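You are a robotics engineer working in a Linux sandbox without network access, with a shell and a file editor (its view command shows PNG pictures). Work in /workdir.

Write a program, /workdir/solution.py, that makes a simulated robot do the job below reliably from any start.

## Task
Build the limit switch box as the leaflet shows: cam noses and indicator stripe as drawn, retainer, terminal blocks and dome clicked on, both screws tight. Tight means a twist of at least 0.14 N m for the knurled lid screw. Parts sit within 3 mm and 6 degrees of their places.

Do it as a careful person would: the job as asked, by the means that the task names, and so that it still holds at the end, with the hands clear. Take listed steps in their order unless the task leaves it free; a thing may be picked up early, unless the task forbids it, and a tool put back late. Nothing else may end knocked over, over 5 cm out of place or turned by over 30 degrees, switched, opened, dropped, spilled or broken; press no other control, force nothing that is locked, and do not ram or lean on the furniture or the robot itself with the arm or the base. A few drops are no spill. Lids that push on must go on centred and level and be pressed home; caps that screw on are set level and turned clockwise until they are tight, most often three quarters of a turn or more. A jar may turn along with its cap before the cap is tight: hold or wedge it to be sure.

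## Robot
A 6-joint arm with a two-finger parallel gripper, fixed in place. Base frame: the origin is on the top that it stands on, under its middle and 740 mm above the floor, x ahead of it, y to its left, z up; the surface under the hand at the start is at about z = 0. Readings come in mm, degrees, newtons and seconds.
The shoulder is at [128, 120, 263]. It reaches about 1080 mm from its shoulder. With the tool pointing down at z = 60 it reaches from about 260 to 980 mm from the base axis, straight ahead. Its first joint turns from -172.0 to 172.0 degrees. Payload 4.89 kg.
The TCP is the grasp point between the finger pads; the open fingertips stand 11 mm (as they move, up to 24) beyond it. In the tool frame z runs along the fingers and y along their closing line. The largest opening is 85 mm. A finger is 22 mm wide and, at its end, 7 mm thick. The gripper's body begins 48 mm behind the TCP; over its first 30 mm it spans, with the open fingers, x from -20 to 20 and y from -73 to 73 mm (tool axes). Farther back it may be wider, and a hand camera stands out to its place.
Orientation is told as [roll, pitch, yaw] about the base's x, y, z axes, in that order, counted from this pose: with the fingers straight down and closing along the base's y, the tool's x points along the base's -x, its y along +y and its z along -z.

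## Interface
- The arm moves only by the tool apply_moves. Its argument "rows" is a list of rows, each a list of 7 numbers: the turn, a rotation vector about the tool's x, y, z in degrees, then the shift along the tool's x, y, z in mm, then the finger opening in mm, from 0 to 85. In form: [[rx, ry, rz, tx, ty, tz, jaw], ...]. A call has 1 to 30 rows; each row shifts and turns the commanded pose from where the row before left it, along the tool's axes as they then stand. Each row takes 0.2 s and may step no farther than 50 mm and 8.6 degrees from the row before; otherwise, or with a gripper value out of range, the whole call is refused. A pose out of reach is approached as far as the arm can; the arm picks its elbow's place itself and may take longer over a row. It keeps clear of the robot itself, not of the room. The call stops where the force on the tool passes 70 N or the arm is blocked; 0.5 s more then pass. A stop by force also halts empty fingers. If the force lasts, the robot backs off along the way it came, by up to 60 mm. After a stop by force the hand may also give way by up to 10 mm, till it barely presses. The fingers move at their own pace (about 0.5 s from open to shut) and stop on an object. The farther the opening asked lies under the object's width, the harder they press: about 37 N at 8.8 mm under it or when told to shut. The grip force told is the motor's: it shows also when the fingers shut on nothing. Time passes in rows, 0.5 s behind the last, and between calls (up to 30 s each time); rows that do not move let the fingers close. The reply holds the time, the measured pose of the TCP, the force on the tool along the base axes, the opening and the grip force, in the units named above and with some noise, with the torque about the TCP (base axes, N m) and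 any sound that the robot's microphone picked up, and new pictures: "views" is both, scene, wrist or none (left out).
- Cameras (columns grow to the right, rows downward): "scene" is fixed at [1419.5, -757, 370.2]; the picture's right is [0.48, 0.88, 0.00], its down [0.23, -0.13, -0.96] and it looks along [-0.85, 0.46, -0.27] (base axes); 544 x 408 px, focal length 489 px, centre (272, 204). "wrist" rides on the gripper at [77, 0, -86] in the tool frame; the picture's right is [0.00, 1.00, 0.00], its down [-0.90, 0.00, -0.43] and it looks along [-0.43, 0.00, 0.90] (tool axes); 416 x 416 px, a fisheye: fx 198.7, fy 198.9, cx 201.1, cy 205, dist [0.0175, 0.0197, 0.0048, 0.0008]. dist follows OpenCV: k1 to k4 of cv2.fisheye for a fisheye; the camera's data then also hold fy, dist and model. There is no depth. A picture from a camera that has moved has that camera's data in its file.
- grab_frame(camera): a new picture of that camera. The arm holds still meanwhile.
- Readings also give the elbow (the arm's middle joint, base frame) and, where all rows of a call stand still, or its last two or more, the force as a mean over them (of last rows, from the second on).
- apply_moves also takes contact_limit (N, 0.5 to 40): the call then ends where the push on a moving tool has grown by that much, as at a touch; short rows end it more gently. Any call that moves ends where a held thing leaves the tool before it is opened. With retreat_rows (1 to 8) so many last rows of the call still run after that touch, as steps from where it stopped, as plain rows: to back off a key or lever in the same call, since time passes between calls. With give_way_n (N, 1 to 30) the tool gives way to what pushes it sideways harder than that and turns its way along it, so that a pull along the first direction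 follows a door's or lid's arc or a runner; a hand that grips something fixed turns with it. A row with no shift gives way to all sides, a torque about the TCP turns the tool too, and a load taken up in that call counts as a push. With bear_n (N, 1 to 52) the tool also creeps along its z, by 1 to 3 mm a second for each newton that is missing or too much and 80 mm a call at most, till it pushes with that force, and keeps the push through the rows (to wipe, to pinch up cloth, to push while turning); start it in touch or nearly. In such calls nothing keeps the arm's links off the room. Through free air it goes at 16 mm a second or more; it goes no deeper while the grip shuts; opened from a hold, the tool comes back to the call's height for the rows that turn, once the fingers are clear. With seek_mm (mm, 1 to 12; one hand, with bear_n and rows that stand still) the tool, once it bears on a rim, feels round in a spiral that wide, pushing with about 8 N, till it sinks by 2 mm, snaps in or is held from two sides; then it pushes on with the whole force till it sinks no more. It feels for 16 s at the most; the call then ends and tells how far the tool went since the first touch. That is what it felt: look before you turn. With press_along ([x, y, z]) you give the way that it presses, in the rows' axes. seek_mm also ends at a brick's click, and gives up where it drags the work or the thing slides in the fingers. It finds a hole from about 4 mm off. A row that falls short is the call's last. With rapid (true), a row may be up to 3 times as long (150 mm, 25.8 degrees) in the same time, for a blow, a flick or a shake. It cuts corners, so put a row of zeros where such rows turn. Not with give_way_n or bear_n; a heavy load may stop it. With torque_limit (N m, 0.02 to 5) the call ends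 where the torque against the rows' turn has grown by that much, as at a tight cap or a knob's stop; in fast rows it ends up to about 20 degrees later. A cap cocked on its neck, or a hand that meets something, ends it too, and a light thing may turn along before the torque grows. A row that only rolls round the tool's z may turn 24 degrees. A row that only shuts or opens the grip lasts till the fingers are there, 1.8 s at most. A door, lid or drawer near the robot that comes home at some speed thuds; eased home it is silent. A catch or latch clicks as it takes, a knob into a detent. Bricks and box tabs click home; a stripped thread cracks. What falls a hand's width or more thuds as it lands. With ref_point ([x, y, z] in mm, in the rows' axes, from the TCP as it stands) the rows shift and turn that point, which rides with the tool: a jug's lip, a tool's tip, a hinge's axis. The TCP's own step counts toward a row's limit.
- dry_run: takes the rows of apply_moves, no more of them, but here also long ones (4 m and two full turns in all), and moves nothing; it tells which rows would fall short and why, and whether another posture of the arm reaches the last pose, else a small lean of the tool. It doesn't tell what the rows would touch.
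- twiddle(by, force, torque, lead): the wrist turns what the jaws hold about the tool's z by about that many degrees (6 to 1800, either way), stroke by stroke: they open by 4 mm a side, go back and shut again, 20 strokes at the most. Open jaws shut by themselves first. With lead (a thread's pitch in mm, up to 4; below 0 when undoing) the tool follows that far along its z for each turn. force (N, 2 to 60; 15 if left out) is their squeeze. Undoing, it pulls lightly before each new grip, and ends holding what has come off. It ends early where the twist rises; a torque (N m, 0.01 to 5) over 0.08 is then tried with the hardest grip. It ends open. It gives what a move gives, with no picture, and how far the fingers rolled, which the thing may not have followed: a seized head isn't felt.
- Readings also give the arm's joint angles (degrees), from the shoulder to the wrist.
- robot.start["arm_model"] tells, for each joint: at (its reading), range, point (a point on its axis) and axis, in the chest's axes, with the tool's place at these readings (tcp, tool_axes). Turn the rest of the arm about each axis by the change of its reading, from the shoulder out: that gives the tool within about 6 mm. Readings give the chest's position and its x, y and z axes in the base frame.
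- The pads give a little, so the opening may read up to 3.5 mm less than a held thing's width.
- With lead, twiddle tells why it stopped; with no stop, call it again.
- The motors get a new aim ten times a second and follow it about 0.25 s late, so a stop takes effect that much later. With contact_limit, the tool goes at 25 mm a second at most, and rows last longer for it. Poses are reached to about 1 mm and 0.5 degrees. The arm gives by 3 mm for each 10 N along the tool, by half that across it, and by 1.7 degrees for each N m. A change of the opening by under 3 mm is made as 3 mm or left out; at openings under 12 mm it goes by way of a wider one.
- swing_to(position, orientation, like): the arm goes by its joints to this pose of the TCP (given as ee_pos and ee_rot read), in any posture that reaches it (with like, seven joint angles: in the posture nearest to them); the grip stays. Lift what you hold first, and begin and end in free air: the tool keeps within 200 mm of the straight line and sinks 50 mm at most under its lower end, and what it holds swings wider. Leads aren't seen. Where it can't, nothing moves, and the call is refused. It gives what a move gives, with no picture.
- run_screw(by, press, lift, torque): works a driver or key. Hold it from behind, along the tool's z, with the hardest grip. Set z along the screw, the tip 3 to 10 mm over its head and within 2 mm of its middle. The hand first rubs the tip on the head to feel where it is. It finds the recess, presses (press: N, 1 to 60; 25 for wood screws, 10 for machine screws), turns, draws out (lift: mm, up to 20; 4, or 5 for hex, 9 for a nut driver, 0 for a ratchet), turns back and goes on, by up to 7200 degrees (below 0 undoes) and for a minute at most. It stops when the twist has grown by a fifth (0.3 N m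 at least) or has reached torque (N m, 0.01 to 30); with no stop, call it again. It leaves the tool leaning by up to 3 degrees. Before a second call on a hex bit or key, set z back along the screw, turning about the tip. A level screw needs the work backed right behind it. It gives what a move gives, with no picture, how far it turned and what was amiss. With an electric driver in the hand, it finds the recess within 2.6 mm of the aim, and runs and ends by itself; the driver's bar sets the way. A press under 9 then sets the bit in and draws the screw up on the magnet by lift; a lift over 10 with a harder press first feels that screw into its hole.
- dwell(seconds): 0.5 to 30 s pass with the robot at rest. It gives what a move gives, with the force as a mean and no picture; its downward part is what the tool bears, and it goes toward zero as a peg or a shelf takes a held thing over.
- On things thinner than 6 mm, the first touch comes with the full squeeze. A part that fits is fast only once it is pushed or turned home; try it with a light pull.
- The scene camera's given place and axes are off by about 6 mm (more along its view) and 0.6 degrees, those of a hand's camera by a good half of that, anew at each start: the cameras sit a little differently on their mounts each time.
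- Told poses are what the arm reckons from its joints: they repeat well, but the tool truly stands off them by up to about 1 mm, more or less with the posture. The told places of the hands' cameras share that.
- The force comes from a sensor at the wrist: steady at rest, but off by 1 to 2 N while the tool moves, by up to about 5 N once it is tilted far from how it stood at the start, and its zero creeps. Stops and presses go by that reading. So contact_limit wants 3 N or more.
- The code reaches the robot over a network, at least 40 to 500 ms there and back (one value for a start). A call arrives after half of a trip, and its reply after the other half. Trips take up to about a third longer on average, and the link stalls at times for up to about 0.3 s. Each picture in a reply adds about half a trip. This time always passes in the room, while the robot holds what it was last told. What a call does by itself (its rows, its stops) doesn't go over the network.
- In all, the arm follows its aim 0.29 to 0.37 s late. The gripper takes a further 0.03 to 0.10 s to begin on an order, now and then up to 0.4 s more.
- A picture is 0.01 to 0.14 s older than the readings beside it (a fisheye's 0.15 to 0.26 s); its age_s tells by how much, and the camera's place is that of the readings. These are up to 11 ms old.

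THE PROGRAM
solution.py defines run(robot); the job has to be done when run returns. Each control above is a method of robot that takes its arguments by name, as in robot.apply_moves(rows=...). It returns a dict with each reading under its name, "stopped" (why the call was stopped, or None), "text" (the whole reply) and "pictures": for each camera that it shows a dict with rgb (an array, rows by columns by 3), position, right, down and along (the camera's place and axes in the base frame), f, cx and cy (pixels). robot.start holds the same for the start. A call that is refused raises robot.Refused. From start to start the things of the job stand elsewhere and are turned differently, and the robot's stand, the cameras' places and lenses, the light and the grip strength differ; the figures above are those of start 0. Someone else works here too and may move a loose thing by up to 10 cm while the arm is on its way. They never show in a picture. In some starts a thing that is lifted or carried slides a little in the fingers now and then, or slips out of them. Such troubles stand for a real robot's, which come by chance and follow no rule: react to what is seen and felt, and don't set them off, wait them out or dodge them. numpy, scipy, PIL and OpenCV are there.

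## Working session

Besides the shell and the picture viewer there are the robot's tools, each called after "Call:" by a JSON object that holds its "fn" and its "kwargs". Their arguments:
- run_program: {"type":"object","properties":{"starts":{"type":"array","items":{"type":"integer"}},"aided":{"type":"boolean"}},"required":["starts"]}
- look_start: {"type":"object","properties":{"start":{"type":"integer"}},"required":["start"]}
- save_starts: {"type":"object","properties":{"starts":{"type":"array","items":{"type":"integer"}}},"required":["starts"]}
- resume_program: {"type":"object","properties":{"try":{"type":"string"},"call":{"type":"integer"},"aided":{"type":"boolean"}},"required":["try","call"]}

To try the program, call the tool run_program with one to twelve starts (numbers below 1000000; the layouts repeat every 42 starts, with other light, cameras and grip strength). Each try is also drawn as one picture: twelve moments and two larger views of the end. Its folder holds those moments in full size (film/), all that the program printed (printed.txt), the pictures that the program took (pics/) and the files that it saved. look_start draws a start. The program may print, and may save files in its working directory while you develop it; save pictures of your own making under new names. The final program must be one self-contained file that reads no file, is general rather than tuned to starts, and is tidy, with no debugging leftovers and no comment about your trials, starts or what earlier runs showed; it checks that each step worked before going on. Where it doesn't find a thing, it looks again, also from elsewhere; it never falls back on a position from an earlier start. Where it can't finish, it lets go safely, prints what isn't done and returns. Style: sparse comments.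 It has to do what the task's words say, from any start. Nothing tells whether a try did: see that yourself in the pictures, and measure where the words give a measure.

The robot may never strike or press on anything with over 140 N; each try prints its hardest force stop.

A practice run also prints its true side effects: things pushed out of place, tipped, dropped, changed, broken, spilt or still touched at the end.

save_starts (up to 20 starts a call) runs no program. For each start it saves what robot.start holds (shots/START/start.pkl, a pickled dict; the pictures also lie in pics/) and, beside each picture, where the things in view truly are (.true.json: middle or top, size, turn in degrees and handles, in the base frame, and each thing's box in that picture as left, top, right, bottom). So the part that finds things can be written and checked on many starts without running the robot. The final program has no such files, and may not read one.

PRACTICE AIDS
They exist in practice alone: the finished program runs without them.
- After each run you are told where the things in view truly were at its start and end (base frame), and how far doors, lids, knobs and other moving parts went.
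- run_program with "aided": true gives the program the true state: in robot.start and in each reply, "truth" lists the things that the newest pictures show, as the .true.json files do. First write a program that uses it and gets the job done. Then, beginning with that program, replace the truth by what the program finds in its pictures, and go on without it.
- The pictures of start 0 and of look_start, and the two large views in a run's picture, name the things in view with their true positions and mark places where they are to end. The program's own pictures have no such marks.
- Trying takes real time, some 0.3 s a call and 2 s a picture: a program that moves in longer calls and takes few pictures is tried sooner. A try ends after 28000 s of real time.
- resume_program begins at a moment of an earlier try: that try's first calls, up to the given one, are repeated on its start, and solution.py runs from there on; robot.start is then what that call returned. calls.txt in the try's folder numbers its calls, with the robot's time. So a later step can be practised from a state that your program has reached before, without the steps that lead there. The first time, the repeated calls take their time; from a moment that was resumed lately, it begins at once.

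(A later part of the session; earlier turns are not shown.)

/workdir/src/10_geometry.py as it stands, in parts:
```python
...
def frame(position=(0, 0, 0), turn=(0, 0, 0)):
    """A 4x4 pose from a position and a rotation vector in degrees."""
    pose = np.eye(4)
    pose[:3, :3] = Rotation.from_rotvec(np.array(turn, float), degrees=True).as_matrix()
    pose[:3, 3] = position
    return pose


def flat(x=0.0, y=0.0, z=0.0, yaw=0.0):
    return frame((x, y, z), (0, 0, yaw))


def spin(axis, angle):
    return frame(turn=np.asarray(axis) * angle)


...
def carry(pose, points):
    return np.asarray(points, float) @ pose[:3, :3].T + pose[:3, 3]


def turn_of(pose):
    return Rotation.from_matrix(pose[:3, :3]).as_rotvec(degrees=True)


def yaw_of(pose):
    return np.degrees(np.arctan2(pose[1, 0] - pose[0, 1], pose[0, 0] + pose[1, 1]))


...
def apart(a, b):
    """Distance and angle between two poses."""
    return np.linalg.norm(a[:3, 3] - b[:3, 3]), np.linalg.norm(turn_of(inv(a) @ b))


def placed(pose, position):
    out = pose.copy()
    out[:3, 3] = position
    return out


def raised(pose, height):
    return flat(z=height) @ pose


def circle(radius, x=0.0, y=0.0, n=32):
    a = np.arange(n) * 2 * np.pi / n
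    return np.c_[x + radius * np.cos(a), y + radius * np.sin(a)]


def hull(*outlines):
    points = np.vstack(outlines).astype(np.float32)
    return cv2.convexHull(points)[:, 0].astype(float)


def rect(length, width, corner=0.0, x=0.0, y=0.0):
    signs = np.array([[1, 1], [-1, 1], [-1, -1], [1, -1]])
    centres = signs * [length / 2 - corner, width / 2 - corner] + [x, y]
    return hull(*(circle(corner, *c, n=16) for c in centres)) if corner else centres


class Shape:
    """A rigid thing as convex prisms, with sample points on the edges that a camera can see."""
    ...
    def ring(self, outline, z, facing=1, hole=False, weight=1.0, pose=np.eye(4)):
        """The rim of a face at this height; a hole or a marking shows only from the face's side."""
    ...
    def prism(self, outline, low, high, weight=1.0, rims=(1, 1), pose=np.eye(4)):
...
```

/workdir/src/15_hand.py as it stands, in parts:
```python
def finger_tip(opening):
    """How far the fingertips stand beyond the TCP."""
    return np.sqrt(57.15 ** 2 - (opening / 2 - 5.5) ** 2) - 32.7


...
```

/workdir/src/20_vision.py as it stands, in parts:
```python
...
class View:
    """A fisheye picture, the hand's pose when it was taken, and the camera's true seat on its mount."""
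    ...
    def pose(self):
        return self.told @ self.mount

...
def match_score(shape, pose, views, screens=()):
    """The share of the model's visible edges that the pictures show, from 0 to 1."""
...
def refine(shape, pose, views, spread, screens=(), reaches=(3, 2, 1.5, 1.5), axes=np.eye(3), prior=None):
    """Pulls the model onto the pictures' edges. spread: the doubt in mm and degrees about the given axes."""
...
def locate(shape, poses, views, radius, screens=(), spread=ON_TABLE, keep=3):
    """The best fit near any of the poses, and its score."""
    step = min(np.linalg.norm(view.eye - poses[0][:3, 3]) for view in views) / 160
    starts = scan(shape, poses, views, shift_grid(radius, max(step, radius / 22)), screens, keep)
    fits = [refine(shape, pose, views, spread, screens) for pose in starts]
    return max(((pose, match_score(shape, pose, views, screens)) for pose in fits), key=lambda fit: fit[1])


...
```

```bash
cd /workdir; cat > src/12_parts.py <<'E'


# ---------------------------------------------------------------- the kit
# Box frame: x runs from the switch posts to the terminal rail, the cable glands face -y.
# A part's frame has its origin under its middle, with z up as it is fitted.

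def housing_shape():
    shape = Shape(2.0).ring(rect(130.2, 88.1, 10.3), 34.4, hole=True).ring(rect(117.7, 75.5, 4), 38.4, hole=True)
    for side in (1, -1):
        shape.prism(rect(120, 2.6, y=side * 39.4), 9, 38.1, 0).prism(rect(2.6, 78, x=side * 60.5), 9, 38.1, 0)
        shape.prism(rect(112, 3, y=side * 42.3), 9, 34.1, 0).prism(rect(3, 70, x=side * 63.3), 9, 34.1, 0)
        shape.prism(hull(circle(7.45, side * 72), rect(1, 14.9, x=side * 64)), 9, 34.1, 0)
        shape.ring(circle(7.45, side * 72), 34.1, hole=True, weight=0.7).ring(circle(3, side * 72), 34.1, hole=True)
        shape.prism(circle(2, -40, side * 11, 16), 35, 68, rims=(0, 1))
    shape.prism(rect(18, 34, 1, x=-40), 20, 35, rims=(0, 1))
    shape.prism(circle(11.7), 20, 28.3, rims=(0, 1)).ring(circle(8.35), 28.3, hole=True)
    shape.prism(rect(27.5, 65.7, x=38), 23, 25, rims=(0, 1))
    return shape.prism(rect(196, 112, 3), 0, 9, 0)


def stand_shape():
    shape = Shape(2.0).prism(rect(150, 39.4, 4.5, x=50), 0, 28)
    return shape.ring(circle(3.1, 50), 28, hole=True).ring(circle(3.1, 100), 28, hole=True)


def bush_shape():
    shape = Shape(1.0).prism(circle(10.7), 11, 18).prism(circle(7.6), 0, 11, rims=(1, 0))
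    return shape.ring(circle(5.2), 18, hole=True).ring(circle(5.2), 0, -1, hole=True)


def shaft_shape():
    shape = Shape(1.5).prism(rect(10, 10), 24, 54, rims=(0, 1)).prism(circle(4.5), 54, 81, rims=(0, 1))
    return shape.prism(rect(6, 6), 81, 93, rims=(0, 1)).prism(circle(4.5), 0, 24, rims=(0, 0))


def cam_shape():
    shape = Shape(1.0).prism(hull(circle(11.4), circle(4, 12.8, n=16)), 0, 9)
    return shape.ring(rect(10.4, 10.4), 9, hole=True).ring(rect(10.4, 10.4), 0, -1, hole=True)


def spacer_shape():
    return Shape(1.0).prism(circle(10.5), 0, 9).ring(circle(7.6), 9, hole=True).ring(circle(7.6), 0, -1, hole=True)


def plate_shape(width, height, faces=(1, -1)):
    shape = Shape(1.0).prism(rect(width, 33.9, 2.2), 0, height)
    for side, facing in itertools.product((1, -1), faces):
        shape.ring(circle(2.2, 0, side * 11), height * (facing > 0), facing, hole=True)
    return shape


def switch_shape():
    shape = plate_shape(17.7, 10).prism(circle(2.5, 19, 6, 16), 2.5, 7.5)
    for y in (-9, 0, 9):
        shape.prism(rect(7, 1, x=-12.4, y=y), 3, 7, 0.3)
    return shape


def block_shape():
    shape = Shape(1.0).prism(rect(24, 15, 0.8), 0, 22).ring(rect(24.1, 15.1), 7)
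    shape.ring(rect(6.4, 6.4), 0, -1, hole=True)
    return shape.ring(circle(2.5, 6), 22, hole=True).ring(circle(2.5, -6), 22, hole=True)


def lid_shape():
    shape = Shape(2.0).prism(rect(130.1, 88.1, 10.3), 0, 45).ring(circle(5), 59, hole=True)
    shape.prism(circle(22.3), 45, 49, 0.5, rims=(0, 1)).prism(circle(17.6), 49, 59, 0.5, rims=(0, 1))
    for side in (1, -1):
        shape.prism(hull(circle(7.45, side * 72), rect(1, 14.9, x=side * 64)), 0, 45)
        shape.ring(circle(3.3, side * 72), 45, hole=True)
    return shape


def screw_shape():
    shape = Shape(1.0).prism(circle(8.6), 55, 67).prism(circle(2.5, n=16), 13, 55, rims=(0, 0))
    return shape.prism(circle(2.1, n=16), 0, 13, rims=(1, 0))


def drum_shape():
    return Shape(1.0).prism(circle(15), 0, 16).ring(rect(28, 5), 16, hole=True).ring(rect(6.5, 6.5), 0, -1, hole=True)


def dome_shape():
    return Shape(1.0).prism(circle(20.6), 0, 26).ring(circle(17.8), 26, hole=True, weight=0.3)
E
cat > src/30_arm.py <<'E'


# ---------------------------------------------------------------- the arm

DOWN = spin(EY, 180)
CAMERA_AT = np.array([77.0, 0, -86])
STILL = [0.0] * 6


class Arm:
    """Keeps track of the commanded pose and turns poses into rows."""

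    def __init__(self, robot):
        self.robot = robot
        self.mount = np.eye(4)
        self.read(robot.start)
        self.aim, self.jaw, self.trust = self.pose.copy(), 85.0, 4

    def read(self, reply):
        self.reply = reply
        self.pose = placed(DOWN, reply["ee_pos"])
        self.pose[:3, :3] = Rotation.from_euler("xyz", reply["ee_rot"], degrees=True).as_matrix() @ DOWN[:3, :3]
        self.opening, self.joints = reply["opening"], np.array(reply["joint angles"])
        self.force = np.array(reply.get("mean force", reply["contact_force"]))
        self.stopped = reply["stopped"]
        return reply

    def rows(self, path, speed):
        rows, at = [], self.aim
        for goal in path:
            distance, angle = apart(at, goal)
            turn = turn_of(inv(at) @ goal)
            roll_only = distance < 0.01 and np.abs(turn[:2]).max() < 1e-6
            n = int(np.ceil(max(distance / (0.2 * speed), angle / (20 if roll_only else 8.4), 1e-6)))
            shift = (goal[:3, 3] - at[:3, 3]) / n
            for _ in range(n):
                rows.append([*(turn / n), *(shift @ at[:3, :3])])
                at = placed(at @ frame(turn=turn / n), at[:3, 3] + shift)
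        return rows

    def send(self, rows, **options):
        return self.read(self.robot.apply_moves(rows=[[*map(float, row), float(self.jaw)] for row in rows], **options))

    def move(self, *path, speed=245, settle=0, **options):
        """Follows the poses; tells whether it got to the last one."""
        rows = self.rows(path, speed) + [STILL] * settle
        for first in range(0, len(rows), 30):
            self.send(rows[first:first + 30], **options)
            if self.stopped:
                self.lose_aim(turned=any(apart(self.aim, goal)[1] > 0.3 for goal in path))
                return False
        self.aim = path[-1].copy()
        if settle and not options:
            self.trust = min(self.trust + 1, 4)
            self.aim[:3, 3] += (self.pose[:3, 3] - self.aim[:3, 3]) / self.trust
        return True

    def lose_aim(self, turned=True):
        self.aim, self.trust = placed(self.pose if turned else self.aim, self.pose[:3, 3]), 1

    def grip(self, opening):
        self.jaw = float(np.clip(opening, 0, 85))
        self.send([STILL] * 3)

    def look(self):
        picture = self.robot.grab_frame(camera="wrist")["pictures"]["wrist"]
        return View(picture, self.pose.copy(), self.opening, self.mount)
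E
cat > dev/devarm.py <<'E'
import pickle
LOG=[]
_look=Arm.look
def _logged(self,tag=''):
    d=self.robot.grab_frame(camera="wrist");picture=d["pictures"]["wrist"]
    LOG.append(dict(tag=tag,pic=picture,p=self.pose[:3,3].copy(),R=self.pose[:3,:3].copy(),opening=self.opening,truth=d.get('truth'),t=self.reply['time_s'],mount=self.mount.copy()))
    return View(picture,self.pose.copy(),self.opening,self.mount)
Arm.look=_logged
def save(): pickle.dump(LOG,open('log.pkl','wb'))
def show(a,tag=''):
    r=a.reply;extra=[l for l in r['text'].split('\n') if not l.startswith(('time_s','ee_','contact_f','mean f','torque:','opening','grasp_f','joint','elbow','chest'))]
    print(f"{tag:14s} t={r['time_s']} p={r['ee_pos']} r={r['ee_rot']} F={a.force.round(1).tolist()} T={r['torque']} o={r['opening']} g={r['grasp_force']}",' | '.join(extra).replace("the force on the tool changed by as much as was asked; the commanded pose now lies on the row's line, as far along as the tool got",'touch'))
E
cat > dev/e2.py <<'E'
H=flat(549.5,-319.75,0,0.03)
def tool(yaw,p): return placed(flat(yaw=yaw)@DOWN,p)
def hop(a,T,z=150):
    p=a.aim[:3,3];y0=yaw_of(a.aim@inv(DOWN));y1=yaw_of(T@inv(DOWN));f=lambda y:(y+215)%360-215
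    z=max(z,p[2]);path=[placed(a.aim,[p[0],p[1],z])]
    if abs(f(y0)-f(y1))>170: path.append(tool((f(y0)+f(y1))/2,[*(p[:2]+T[:2,3])/2,z]))
    a.move(*path,placed(T,[*T[:2,3],max(z,T[2,3])]),T,settle=3)
def see(a,shape,guess,yaw,h=125,tag='',**k):
    T=tool(yaw,[0,0,0]);c=carry(guess,shape.middle);T=placed(T,np.array([c[0],c[1],h])-T[:3,:3]@(CAMERA_AT-[25,0,0]))
    hop(a,T);v=a.look(tag);pose,s=locate(shape,[guess],[v],7,**k);print('see',tag,pose[:3,3].round(2),round(yaw_of(pose),1),round(s,2));return pose
def pick(a,shape,pose,yaw,width,tipz,tag):
    """yaw: tool yaw in part frame"""
    G=pose@tool(yaw,[0,0,tipz+finger_tip(width)]);G[2,3]=tipz+finger_tip(width)
    a.jaw=width+12;hop(a,raised(G,30));a.move(G,speed=60,settle=2);show(a,'at grasp')
    a.grip(0);show(a,'closed');v=a.look(tag+'_closed');held=inv(a.pose)@placed(pose,[*pose[:2,3],0]);print('  held0',held[:3,3].round(2),round(yaw_of(held@DOWN),1))
    a.move(raised(a.aim,35),settle=3);show(a,'lifted');return inhand(a,shape,held,tag+'_lifted')
def inhand(a,shape,held,tag):
    v=a.look(tag);p=refine(shape,a.pose@held,[v],np.array([2,2,.1,.1,.1,3]),axes=a.pose[:3,:3]);h=inv(a.pose)@p
    p2=refine(shape,p,[v],np.array([3,2,3,.1,5,3]),axes=a.pose[:3,:3]);h2=inv(a.pose)@p2
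    print('  held ',h[:3,3].round(2),round(yaw_of(h@DOWN),1),round(match_score(shape,p,[v]),2),' free',h2[:3,3].round(2),turn_of(h2@inv(h)).round(1));return h
def put(a,shape,held,seat,entry,tag,press=0,width=0):
    T=seat@inv(held);hop(a,raised(T,entry+5),max(150,T[2,3]+entry+15));held=inhand(a,shape,held,tag+'_hover');T=seat@inv(held)
    a.move(raised(T,entry+3),settle=2);show(a,'hover');print('  err',(a.pose[:3,3]-T[:3,3]).round(2),turn_of(a.pose@inv(T)).round(2))
    for k in range(8):
        ok=a.move(raised(T,-3),speed=15,contact_limit=6+3*k);show(a,f'down {a.pose[2,3]-T[2,3]:.1f}')
        if ok or a.pose[2,3]-T[2,3]<1.5: break
    a.send([STILL]*10,bear_n=press or 8);show(a,f'bear {a.pose[2,3]-T[2,3]:.1f}');a.lose_aim(False)
    a.look(tag+'_seated');a.grip(a.opening+6);show(a,'open');a.move(raised(a.aim,entry+25),speed=100,settle=3);a.look(tag+'_after')
def run(robot):
  try:
    a=Arm(robot);a.mount[:]=frame([4.25,4.0,2.7],[-.15,-.15,.14]);TZ=-.7
    s=bush_shape();p=see(a,s,flat(867,-92,TZ),0,tag='bush');h=pick(a,s,placed(np.eye(4),p[:3,3]),0,21.4,11.5,'bush');put(a,s,h,H@flat(z=17),12,'bush',20)
    s=shaft_shape();G=tool(0,[714.4,-204.7,80+24]);a.jaw=25;hop(a,G,150);a.look('shaft_pre');a.grip(0);show(a,'closed');a.look('shaft_closed')
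    h=inv(a.pose)@flat(714.4,-204.7,4);a.move(raised(a.aim,50),speed=60,settle=3);show(a,'lifted');h=inhand(a,s,h,'shaft_lifted')
    T=a.aim.copy();hop(a,tool(0,[450,-520,200]));hop(a,tool(-60,[60,-620,270]));LOG.append(dict(tag='scene',pic=robot.grab_frame(camera='scene')['pictures']['scene'],p=a.pose[:3,3].copy()))
    put(a,s,h,H@flat(z=11),25,'shaft',10)
    s=cam_shape();p=see(a,s,flat(703.9,-424.1,TZ,81.7),-90,tag='red');h=pick(a,s,p,-180,22.8,1.5,'red');put(a,s,h,H@flat(z=35,yaw=180),70,'red')
    s=spacer_shape();p=see(a,s,flat(641,-145,TZ),90,tag='spacer');h=pick(a,s,placed(np.eye(4),p[:3,3]),0,21,1.5,'spacer');put(a,s,h,H@flat(z=44),61,'spacer')
    s=cam_shape();p=see(a,s,flat(728,-371.2,TZ,108),-90,tag='green');h=pick(a,s,p,-180,22.8,1.5,'green');put(a,s,h,H@flat(z=53,yaw=-90),52,'green')
  finally: save()
E
cat src/*.py dev/devarm.py dev/e2.py > solution.py
```

```text
(no output)
```

Call:
{"fn": "run_program", "kwargs": {"starts": [6], "aided": true}}

```text
start 6: the program ran to its end; ended at 152 s after 91 calls; force stops 0; side effects: none; picture: runs/009_start6/film.png
truly, at the start (base frame, mm): shaft bush middle [868.0, -92.0, 9.0], turned 165.0 degrees; cam shaft middle [715.0, -205.0, 51.0], turned 0.0 degrees; red cam middle [705.0, -422.0, 5.0], turned -99.0 degrees; cam spacer middle [641.0, -145.0, 5.0], turned 9.0 degrees; green cam middle [728.0, -369.0, 5.0], turned -161.0 degrees; microswitch middle [98.0, -365.0, 5.0], turned -173.0 degrees; microswitch middle [324.0, -511.0, 5.0], turned 128.0 degrees; switch insulator middle [636.0, -542.0, 4.0], turned 41.0 degrees; switch box lid middle [343.0, -321.0, 30.0], turned -25.0 degrees; indicator drum middle [915.0, -131.0, 8.0], turned 1.0 degrees; switch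 retainer middle [187.0, -265.0, 6.0], turned 36.0 degrees; grey terminal block middle [782.0, -406.0, 8.0], turned 6.0 degrees; blue terminal block middle [685.0, -307.0, 8.0], turned 110.0 degrees; yellow terminal block middle [932.0, -302.0, 8.0], turned -114.0 degrees; knurled lid screw middle [827.0, -260.0, 6.0], turned 3.0 degrees; knurled lid screw middle [579.0, -153.0, 6.0], turned -50.0 degrees
truly, at the end (base frame, mm): shaft bush middle [550.0, -321.0, 27.0], turned 180.0 degrees; cam shaft middle [550.0, -320.0, 58.0], turned -1.0 degrees; red cam middle [548.0, -320.0, 41.0], turned 0.0 degrees; cam spacer middle [551.0, -321.0, 50.0], turned 9.0 degrees; green cam middle [550.0, -323.0, 59.0], turned -1.0 degrees; microswitch middle [98.0, -365.0, 5.0], turned -173.0 degrees; microswitch middle [324.0, -511.0, 5.0], turned 128.0 degrees; switch insulator middle [636.0, -542.0, 4.0], turned 41.0 degrees; switch box lid middle [343.0, -321.0, 30.0], turned -25.0 degrees; indicator drum middle [915.0, -131.0, 8.0], turned 1.0 degrees; switch retainer middle [187.0, -265.0, 6.0], turned 36.0 degrees; grey terminal block middle [782.0, -406.0, 8.0], turned 6.0 degrees; blue terminal block middle [685.0, -307.0, 8.0], turned 110.0 degrees; yellow terminal block middle [932.0, -302.0, 8.0], turned -114.0 degrees; knurled lid screw middle [827.0, -260.0, 6.0], turned 3.0 degrees; knurled lid screw middle [579.0, -153.0, 6.0], turned -50.0 degrees
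           t=89.4 p=[550.4, -320.1, 60.5] r=[-0.2, -0.1, 1.7] F=[-0.8, -0.2, 0.3] T=[-0.01, -0.09, 0.03] o=28.3 g=0.1 
see spacer [ 6.4118e+02 -1.4484e+02 -4.8000e-01] 0.9 0.52
at grasp       t=102.2 p=[641.2, -144.6, 25.4] r=[-0.1, 0.0, 0.3] F=[-0.2, -0.2, 0.2] T=[0.01, -0.04, 0.01] o=33.6 g=0.2 
closed         t=103.7 p=[641.2, -144.6, 25.5] r=[0.0, 0.0, 0.3] F=[-0.2, -0.2, 0.4] T=[0.02, -0.04, 0.01] o=22.1 g=39.8 
  held0 [ 2.00e-02 -2.40e-01  2.55e+01] 0.3
lifted         t=105.2 p=[640.4, -144.2, 60.2] r=[0.0, 0.0, 0.3] F=[-0.6, 0.0, -0.4] T=[0.02, -0.06, -0.02] o=22.1 g=39.6 
  held  [ 0.06  0.17 25.49] 0.4 0.63  free [ 0.2   0.19 25.08] [-0.  -1.4 -0. ]
  held  [ 0.4   0.68 25.48] 0.7 0.54  free [ 0.92  0.77 24.42] [ 0.  -2.2  0.3]
hover          t=109.5 p=[550.2, -321.1, 132.8] r=[-0.1, 0.0, 0.8] F=[-0.6, 0.0, 0.2] T=[-0.02, -0.11, 0.0] o=22.1 g=39.7 
  err [ 0.29 -0.68 63.32] [-0.1  -0.01  0.11]
down 1.0       t=114.9 p=[550.4, -320.3, 70.5] r=[0.0, 0.0, 0.8] F=[-0.2, 0.1, 0.8] T=[-0.02, -0.04, 0.02] o=22.1 g=39.9 stopped in row 23: touch
bear 0.9       t=117.5 p=[550.7, -320.6, 70.4] r=[-0.1, 0.0, 0.8] F=[-1.7, 1.2, 7.7] T=[0.03, -0.01, 0.02] o=22.1 g=40.1 
open           t=119.3 p=[550.7, -320.5, 70.4] r=[0.0, 0.0, 0.8] F=[-0.3, -0.1, 0.2] T=[-0.02, -0.03, 0.02] o=28.8 g=0.1 
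see green [ 728.19 -371.17   -0.75] 109.4 0.79
at grasp       t=130.5 p=[728.4, -370.9, 25.3] r=[0.1, -0.2, -70.4] F=[-0.5, -0.0, -0.0] T=[0.01, -0.09, 0.03] o=34.9 g=0.1 
closed         t=131.9 p=[728.4, -370.9, 25.4] r=[0.1, -0.2, -70.4] F=[-0.5, 0.1, 0.4] T=[-0.02, -0.05, 0.02] o=22.9 g=39.9 
  held0 [-0.1  -0.33 25.4 ] -179.8
lifted         t=133.5 p=[728.4, -371.4, 59.8] r=[0.1, -0.2, -70.4] F=[-0.4, 0.0, -0.0] T=[0.0, -0.03, 0.03] o=22.9 g=39.7 
  held  [ 2.000e-02 -6.700e-01  2.542e+01] -179.3 0.56  free [-1.63 -0.82 28.53] [0.  0.3 0. ]
  held  [-1.09  0.47 25.44] 179.6 0.47  free [-3.14  0.51 28.15] [0.  1.2 1.2]
hover          t=140.8 p=[549.4, -321.8, 132.7] r=[-0.1, -0.3, 90.0] F=[-0.7, -0.3, 0.2] T=[0.03, -0.1, 0.0] o=22.9 g=39.7 
  err [-0.6  -0.86 54.26] [ 0.09 -0.2   0.37]
down 0.8       t=145.6 p=[549.6, -321.1, 79.2] r=[-0.1, -0.3, 90.0] F=[-0.5, -0.8, 1.5] T=[0.08, -0.1, 0.0] o=22.9 g=39.5 stopped in row 20: touch
bear 0.7       t=148.2 p=[550.0, -321.4, 79.1] r=[-0.1, -0.3, 90.0] F=[-1.4, 0.4, 7.2] T=[0.08, -0.07, 0.0] o=22.9 g=40.2 
open           t=150.2 p=[549.9, -321.3, 79.2] r=[-0.1, -0.3, 90.0] F=[-0.6, -0.3, 0.6] T=[0.06, -0.11, 0.0] o=28.3 g=0.1
```

```bash
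cd /workdir; cat runs/$(ls runs | tail -1)/printed.txt | cut -c1-260
```

```text
see bush [ 8.6745e+02 -9.2200e+01 -4.7000e-01] 2.7 0.68
at grasp       t=9.2 p=[867.7, -91.9, 35.5] r=[0.0, 0.1, 0.0] F=[0.0, -0.1, 0.3] T=[0.0, -0.01, 0.02] o=34.0 g=0.0 
closed         t=10.7 p=[867.7, -91.8, 35.7] r=[0.0, 0.0, 0.0] F=[0.1, -0.0, 0.6] T=[-0.01, 0.0, 0.03] o=22.1 g=40.2 
  held0 [ 0.25 -0.4  35.7 ] 0.0
lifted         t=12.2 p=[867.5, -92.7, 70.6] r=[0.0, 0.1, 0.0] F=[-0.3, -0.2, 0.0] T=[0.03, -0.01, 0.01] o=22.1 g=39.2 
  held  [ 0.92  0.43 35.7 ] -0.3 0.64  free [ 0.25  0.44 35.61] [ 0.  -2.9 -0.2]
  held  [-0.34  0.48 35.69] -0.2 0.48  free [ 0.2   0.5  34.89] [0.  0.2 0.1]
hover          t=17.4 p=[549.6, -320.2, 67.6] r=[0.0, 0.1, 0.0] F=[0.2, -0.3, 0.4] T=[0.06, -0.02, 0.0] o=21.2 g=39.5 
  err [ 0.43  0.03 14.91] [-0.    0.08  0.13]
down 5.2       t=19.2 p=[550.1, -320.8, 57.9] r=[0.0, 0.1, 0.0] F=[0.4, -0.3, -0.2] T=[-0.04, -0.05, 0.01] o=21.2 g=39.5 stopped in row 6: touch
down 5.1       t=20.4 p=[550.0, -320.7, 57.8] r=[-0.1, -0.2, 0.0] F=[0.2, -0.1, 0.6] T=[-0.08, -0.02, 0.02] o=21.2 g=40.0 stopped in row 3: touch
down 3.5       t=21.9 p=[549.9, -320.7, 56.2] r=[-0.2, -0.2, 0.0] F=[0.2, -0.3, 0.8] T=[0.0, -0.04, 0.05] o=21.2 g=39.8 stopped in row 3: touch
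down 3.5       t=23.3 p=[549.9, -320.7, 56.2] r=[-0.2, -0.2, 0.0] F=[0.2, -0.3, 0.8] T=[-0.06, -0.03, 0.02] o=21.2 g=39.7 stopped in row 3: touch
down 3.5       t=24.6 p=[549.8, -320.6, 56.2] r=[-0.3, -0.5, 0.0] F=[1.9, -0.1, 13.6] T=[-0.01, -0.04, 0.03] o=21.2 g=40.3 
bear -0.3      t=27.2 p=[549.8, -320.5, 52.4] r=[-0.3, -0.4, 0.0] F=[-0.7, 0.7, 17.4] T=[0.06, -0.06, -0.01] o=21.2 g=39.9 
open           t=29.2 p=[549.8, -320.5, 52.4] r=[-0.3, -0.4, 0.0] F=[-0.6, -0.2, 0.4] T=[0.03, -0.1, 0.01] o=27.3 g=0.0 
closed         t=35.3 p=[713.1, -204.5, 100.5] r=[0.0, 0.0, 0.0] F=[-0.3, 0.1, 0.3] T=[-0.04, -0.06, 0.01] o=8.8 g=39.9 
lifted         t=37.7 p=[713.7, -204.5, 150.5] r=[0.0, 0.0, 0.0] F=[-0.3, -0.3, -0.9] T=[0.03, -0.03, 0.0] o=8.8 g=40.0 
  held  [-0.68  0.43 96.5 ] -1.2 0.47  free [-2.71  0.52 96.87] [ 0.  -1.3 -0.9]
  held  [-0.76  0.13 96.51] 1.4 0.41  free [-2.37 -0.1  97.78] [ 0.  -0.4  0.4]
hover          t=50.6 p=[549.4, -319.8, 134.8] r=[0.0, 0.0, 1.2] F=[-0.2, -0.4, -0.4] T=[0.02, -0.01, 0.0] o=8.8 g=39.8 
  err [ 0.63  0.17 27.29] [-0.04 -0.01 -0.24]
down 3.2       t=53.4 p=[549.5, -320.2, 110.7] r=[0.0, 0.0, 1.2] F=[-0.4, -0.4, -0.6] T=[0.02, -0.01, 0.01] o=8.8 g=39.7 stopped in row 11: touch
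down -0.1      t=54.6 p=[549.3, -320.2, 107.4] r=[-0.1, -0.1, 1.2] F=[-1.0, -1.2, 7.8] T=[-0.01, -0.08, -0.01] o=8.8 g=39.5 
bear -0.1      t=57.3 p=[549.2, -320.1, 107.4] r=[-0.2, -0.2, 1.2] F=[-1.2, -0.9, 9.5] T=[0.02, -0.08, -0.02] o=8.8 g=39.8 
open           t=59.3 p=[549.2, -320.0, 107.4] r=[-0.2, -0.2, 1.2] F=[-0.5, -0.1, 0.6] T=[0.0, -0.08, -0.01] o=14.7 g=0.1 
see red [ 703.91 -424.16   -0.92] 81.4 0.85
at grasp       t=69.9 p=[704.0, -424.2, 24.4] r=[0.0, 0.0, -98.3] F=[-0.4, -0.2, 0.1] T=[0.02, -0.1, -0.01] o=34.9 g=0.1 
closed         t=71.5 p=[704.0, -424.2, 24.5] r=[0.0, 0.0, -98.3] F=[-0.5, -0.2, 0.6] T=[0.0, -0.06, 0.01] o=22.9 g=40.1 
  held0 [ 0.03 -0.1  24.5 ] -179.7
lifted         t=73.0 p=[704.0, -424.0, 59.4] r=[0.0, 0.0, -98.3] F=[-0.4, -0.2, -0.1] T=[0.04, -0.04, -0.01] o=22.9 g=40.2 
  held  [ 0.18 -0.65 24.53] -180.0 0.54  free [-2.35 -0.94 27.94] [ 0.  -3.5 -0.1]
  held  [ 0.34  0.16 24.54] -178.3 0.5  free [-0.94  0.19 27.2 ] [ 0.   1.1 -0.2]
hover          t=78.8 p=[550.0, -319.5, 132.6] r=[-0.2, -0.1, 1.7] F=[-0.5, -0.4, -0.0] T=[0.09, -0.1, 0.01] o=22.9 g=40.2 
  err [ 0.16  0.4  73.06] [-0.2  -0.1  -0.02]
down 1.1       t=84.8 p=[550.3, -320.0, 60.6] r=[-0.2, -0.1, 1.7] F=[-0.8, -0.1, 0.8] T=[0.04, -0.1, 0.02] o=22.9 g=40.2 stopped in row 26: touch
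bear 1.1       t=87.4 p=[550.4, -320.2, 60.6] r=[-0.1, -0.1, 1.7] F=[-2.4, 1.2, 7.8] T=[0.1, -0.04, 0.02] o=22.9 g=39.5 
open           t=89.4 p=[550.4, -320.1, 60.5] r=[-0.2, -0.1, 1.7] F=[-0.8, -0.2, 0.3] T=[-0.01, -0.09, 0.03] o=28.3 g=0.1 
see spacer [ 6.4118e+02 -1.4484e+02 -4.8000e-01] 0.9 0.52
at grasp       t=102.2 p=[641.2, -144.6, 25.4] r=[-0.1, 0.0, 0.3] F=[-0.2, -0.2, 0.2] T=[0.01, -0.04, 0.01] o=33.6 g=0.2 
closed         t=103.7 p=[641.2, -144.6, 25.5] r=[0.0, 0.0, 0.3] F=[-0.2, -0.2, 0.4] T=[0.02, -0.04, 0.01] o=22.1 g=39.8 
  held0 [ 2.00e-02 -2.40e-01  2.55e+01] 0.3
lifted         t=105.2 p=[640.4, -144.2, 60.2] r=[0.0, 0.0, 0.3] F=[-0.6, 0.0, -0.4] T=[0.02, -0.06, -0.02] o=22.1 g=39.6 
  held  [ 0.06  0.17 25.49] 0.4 0.63  free [ 0.2   0.19 25.08] [-0.  -1.4 -0. ]
  held  [ 0.4   0.68 25.48] 0.7 0.54  free [ 0.92  0.77 24.42] [ 0.  -2.2  0.3]
hover          t=109.5 p=[550.2, -321.1, 132.8] r=[-0.1, 0.0, 0.8] F=[-0.6, 0.0, 0.2] T=[-0.02, -0.11, 0.0] o=22.1 g=39.7 
  err [ 0.29 -0.68 63.32] [-0.1  -0.01  0.11]
down 1.0       t=114.9 p=[550.4, -320.3, 70.5] r=[0.0, 0.0, 0.8] F=[-0.2, 0.1, 0.8] T=[-0.02, -0.04, 0.02] o=22.1 g=39.9 stopped in row 23: touch
bear 0.9       t=117.5 p=[550.7, -320.6, 70.4] r=[-0.1, 0.0, 0.8] F=[-1.7, 1.2, 7.7] T=[0.03, -0.01, 0.02] o=22.1 g=40.1 
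open           t=119.3 p=[550.7, -320.5, 70.4] r=[0.0, 0.0, 0.8] F=[-0.3, -0.1, 0.2] T=[-0.02, -0.03, 0.02] o=28.8 g=0.1 
see green [ 728.19 -371.17   -0.75] 109.4 0.79
at grasp       t=130.5 p=[728.4, -370.9, 25.3] r=[0.1, -0.2, -70.4] F=[-0.5, -0.0, -0.0] T=[0.01, -0.09, 0.03] o=34.9 g=0.1 
closed         t=131.9 p=[728.4, -370.9, 25.4] r=[0.1, -0.2, -70.4] F=[-0.5, 0.1, 0.4] T=[-0.02, -0.05, 0.02] o=22.9 g=39.9 
  held0 [-0.1  -0.33 25.4 ] -179.8
lifted         t=133.5 p=[728.4, -371.4, 59.8] r=[0.1, -0.2, -70.4] F=[-0.4, 0.0, -0.0] T=[0.0, -0.03, 0.03] o=22.9 g=39.7 
  held  [ 2.000e-02 -6.700e-01  2.542e+01] -179.3 0.56  free [-1.63 -0.82 28.53] [0.  0.3 0. ]
  held  [-1.09  0.47 25.44] 179.6 0.47  free [-3.14  0.51 28.15] [0.  1.2 1.2]
hover          t=140.8 p=[549.4, -321.8, 132.7] r=[-0.1, -0.3, 90.0] F=[-0.7, -0.3, 0.2] T=[0.03, -0.1, 0.0] o=22.9 g=39.7 
  err [-0.6  -0.86 54.26] [ 0.09 -0.2   0.37]
down 0.8       t=145.6 p=[549.6, -321.1, 79.2] r=[-0.1, -0.3, 90.0] F=[-0.5, -0.8, 1.5] T=[0.08, -0.1, 0.0] o=22.9 g=39.5 stopped in row 20: touch
bear 0.7       t=148.2 p=[550.0, -321.4, 79.1] r=[-0.1, -0.3, 90.0] F=[-1.4, 0.4, 7.2] T=[0.08, -0.07, 0.0] o=22.9 g=40.2 
open           t=150.2 p=[549.9, -321.3, 79.2] r=[-0.1, -0.3, 90.0] F=[-0.6, -0.3, 0.6] T=[0.06, -0.11, 0.0] o=28.3 g=0.1 
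```

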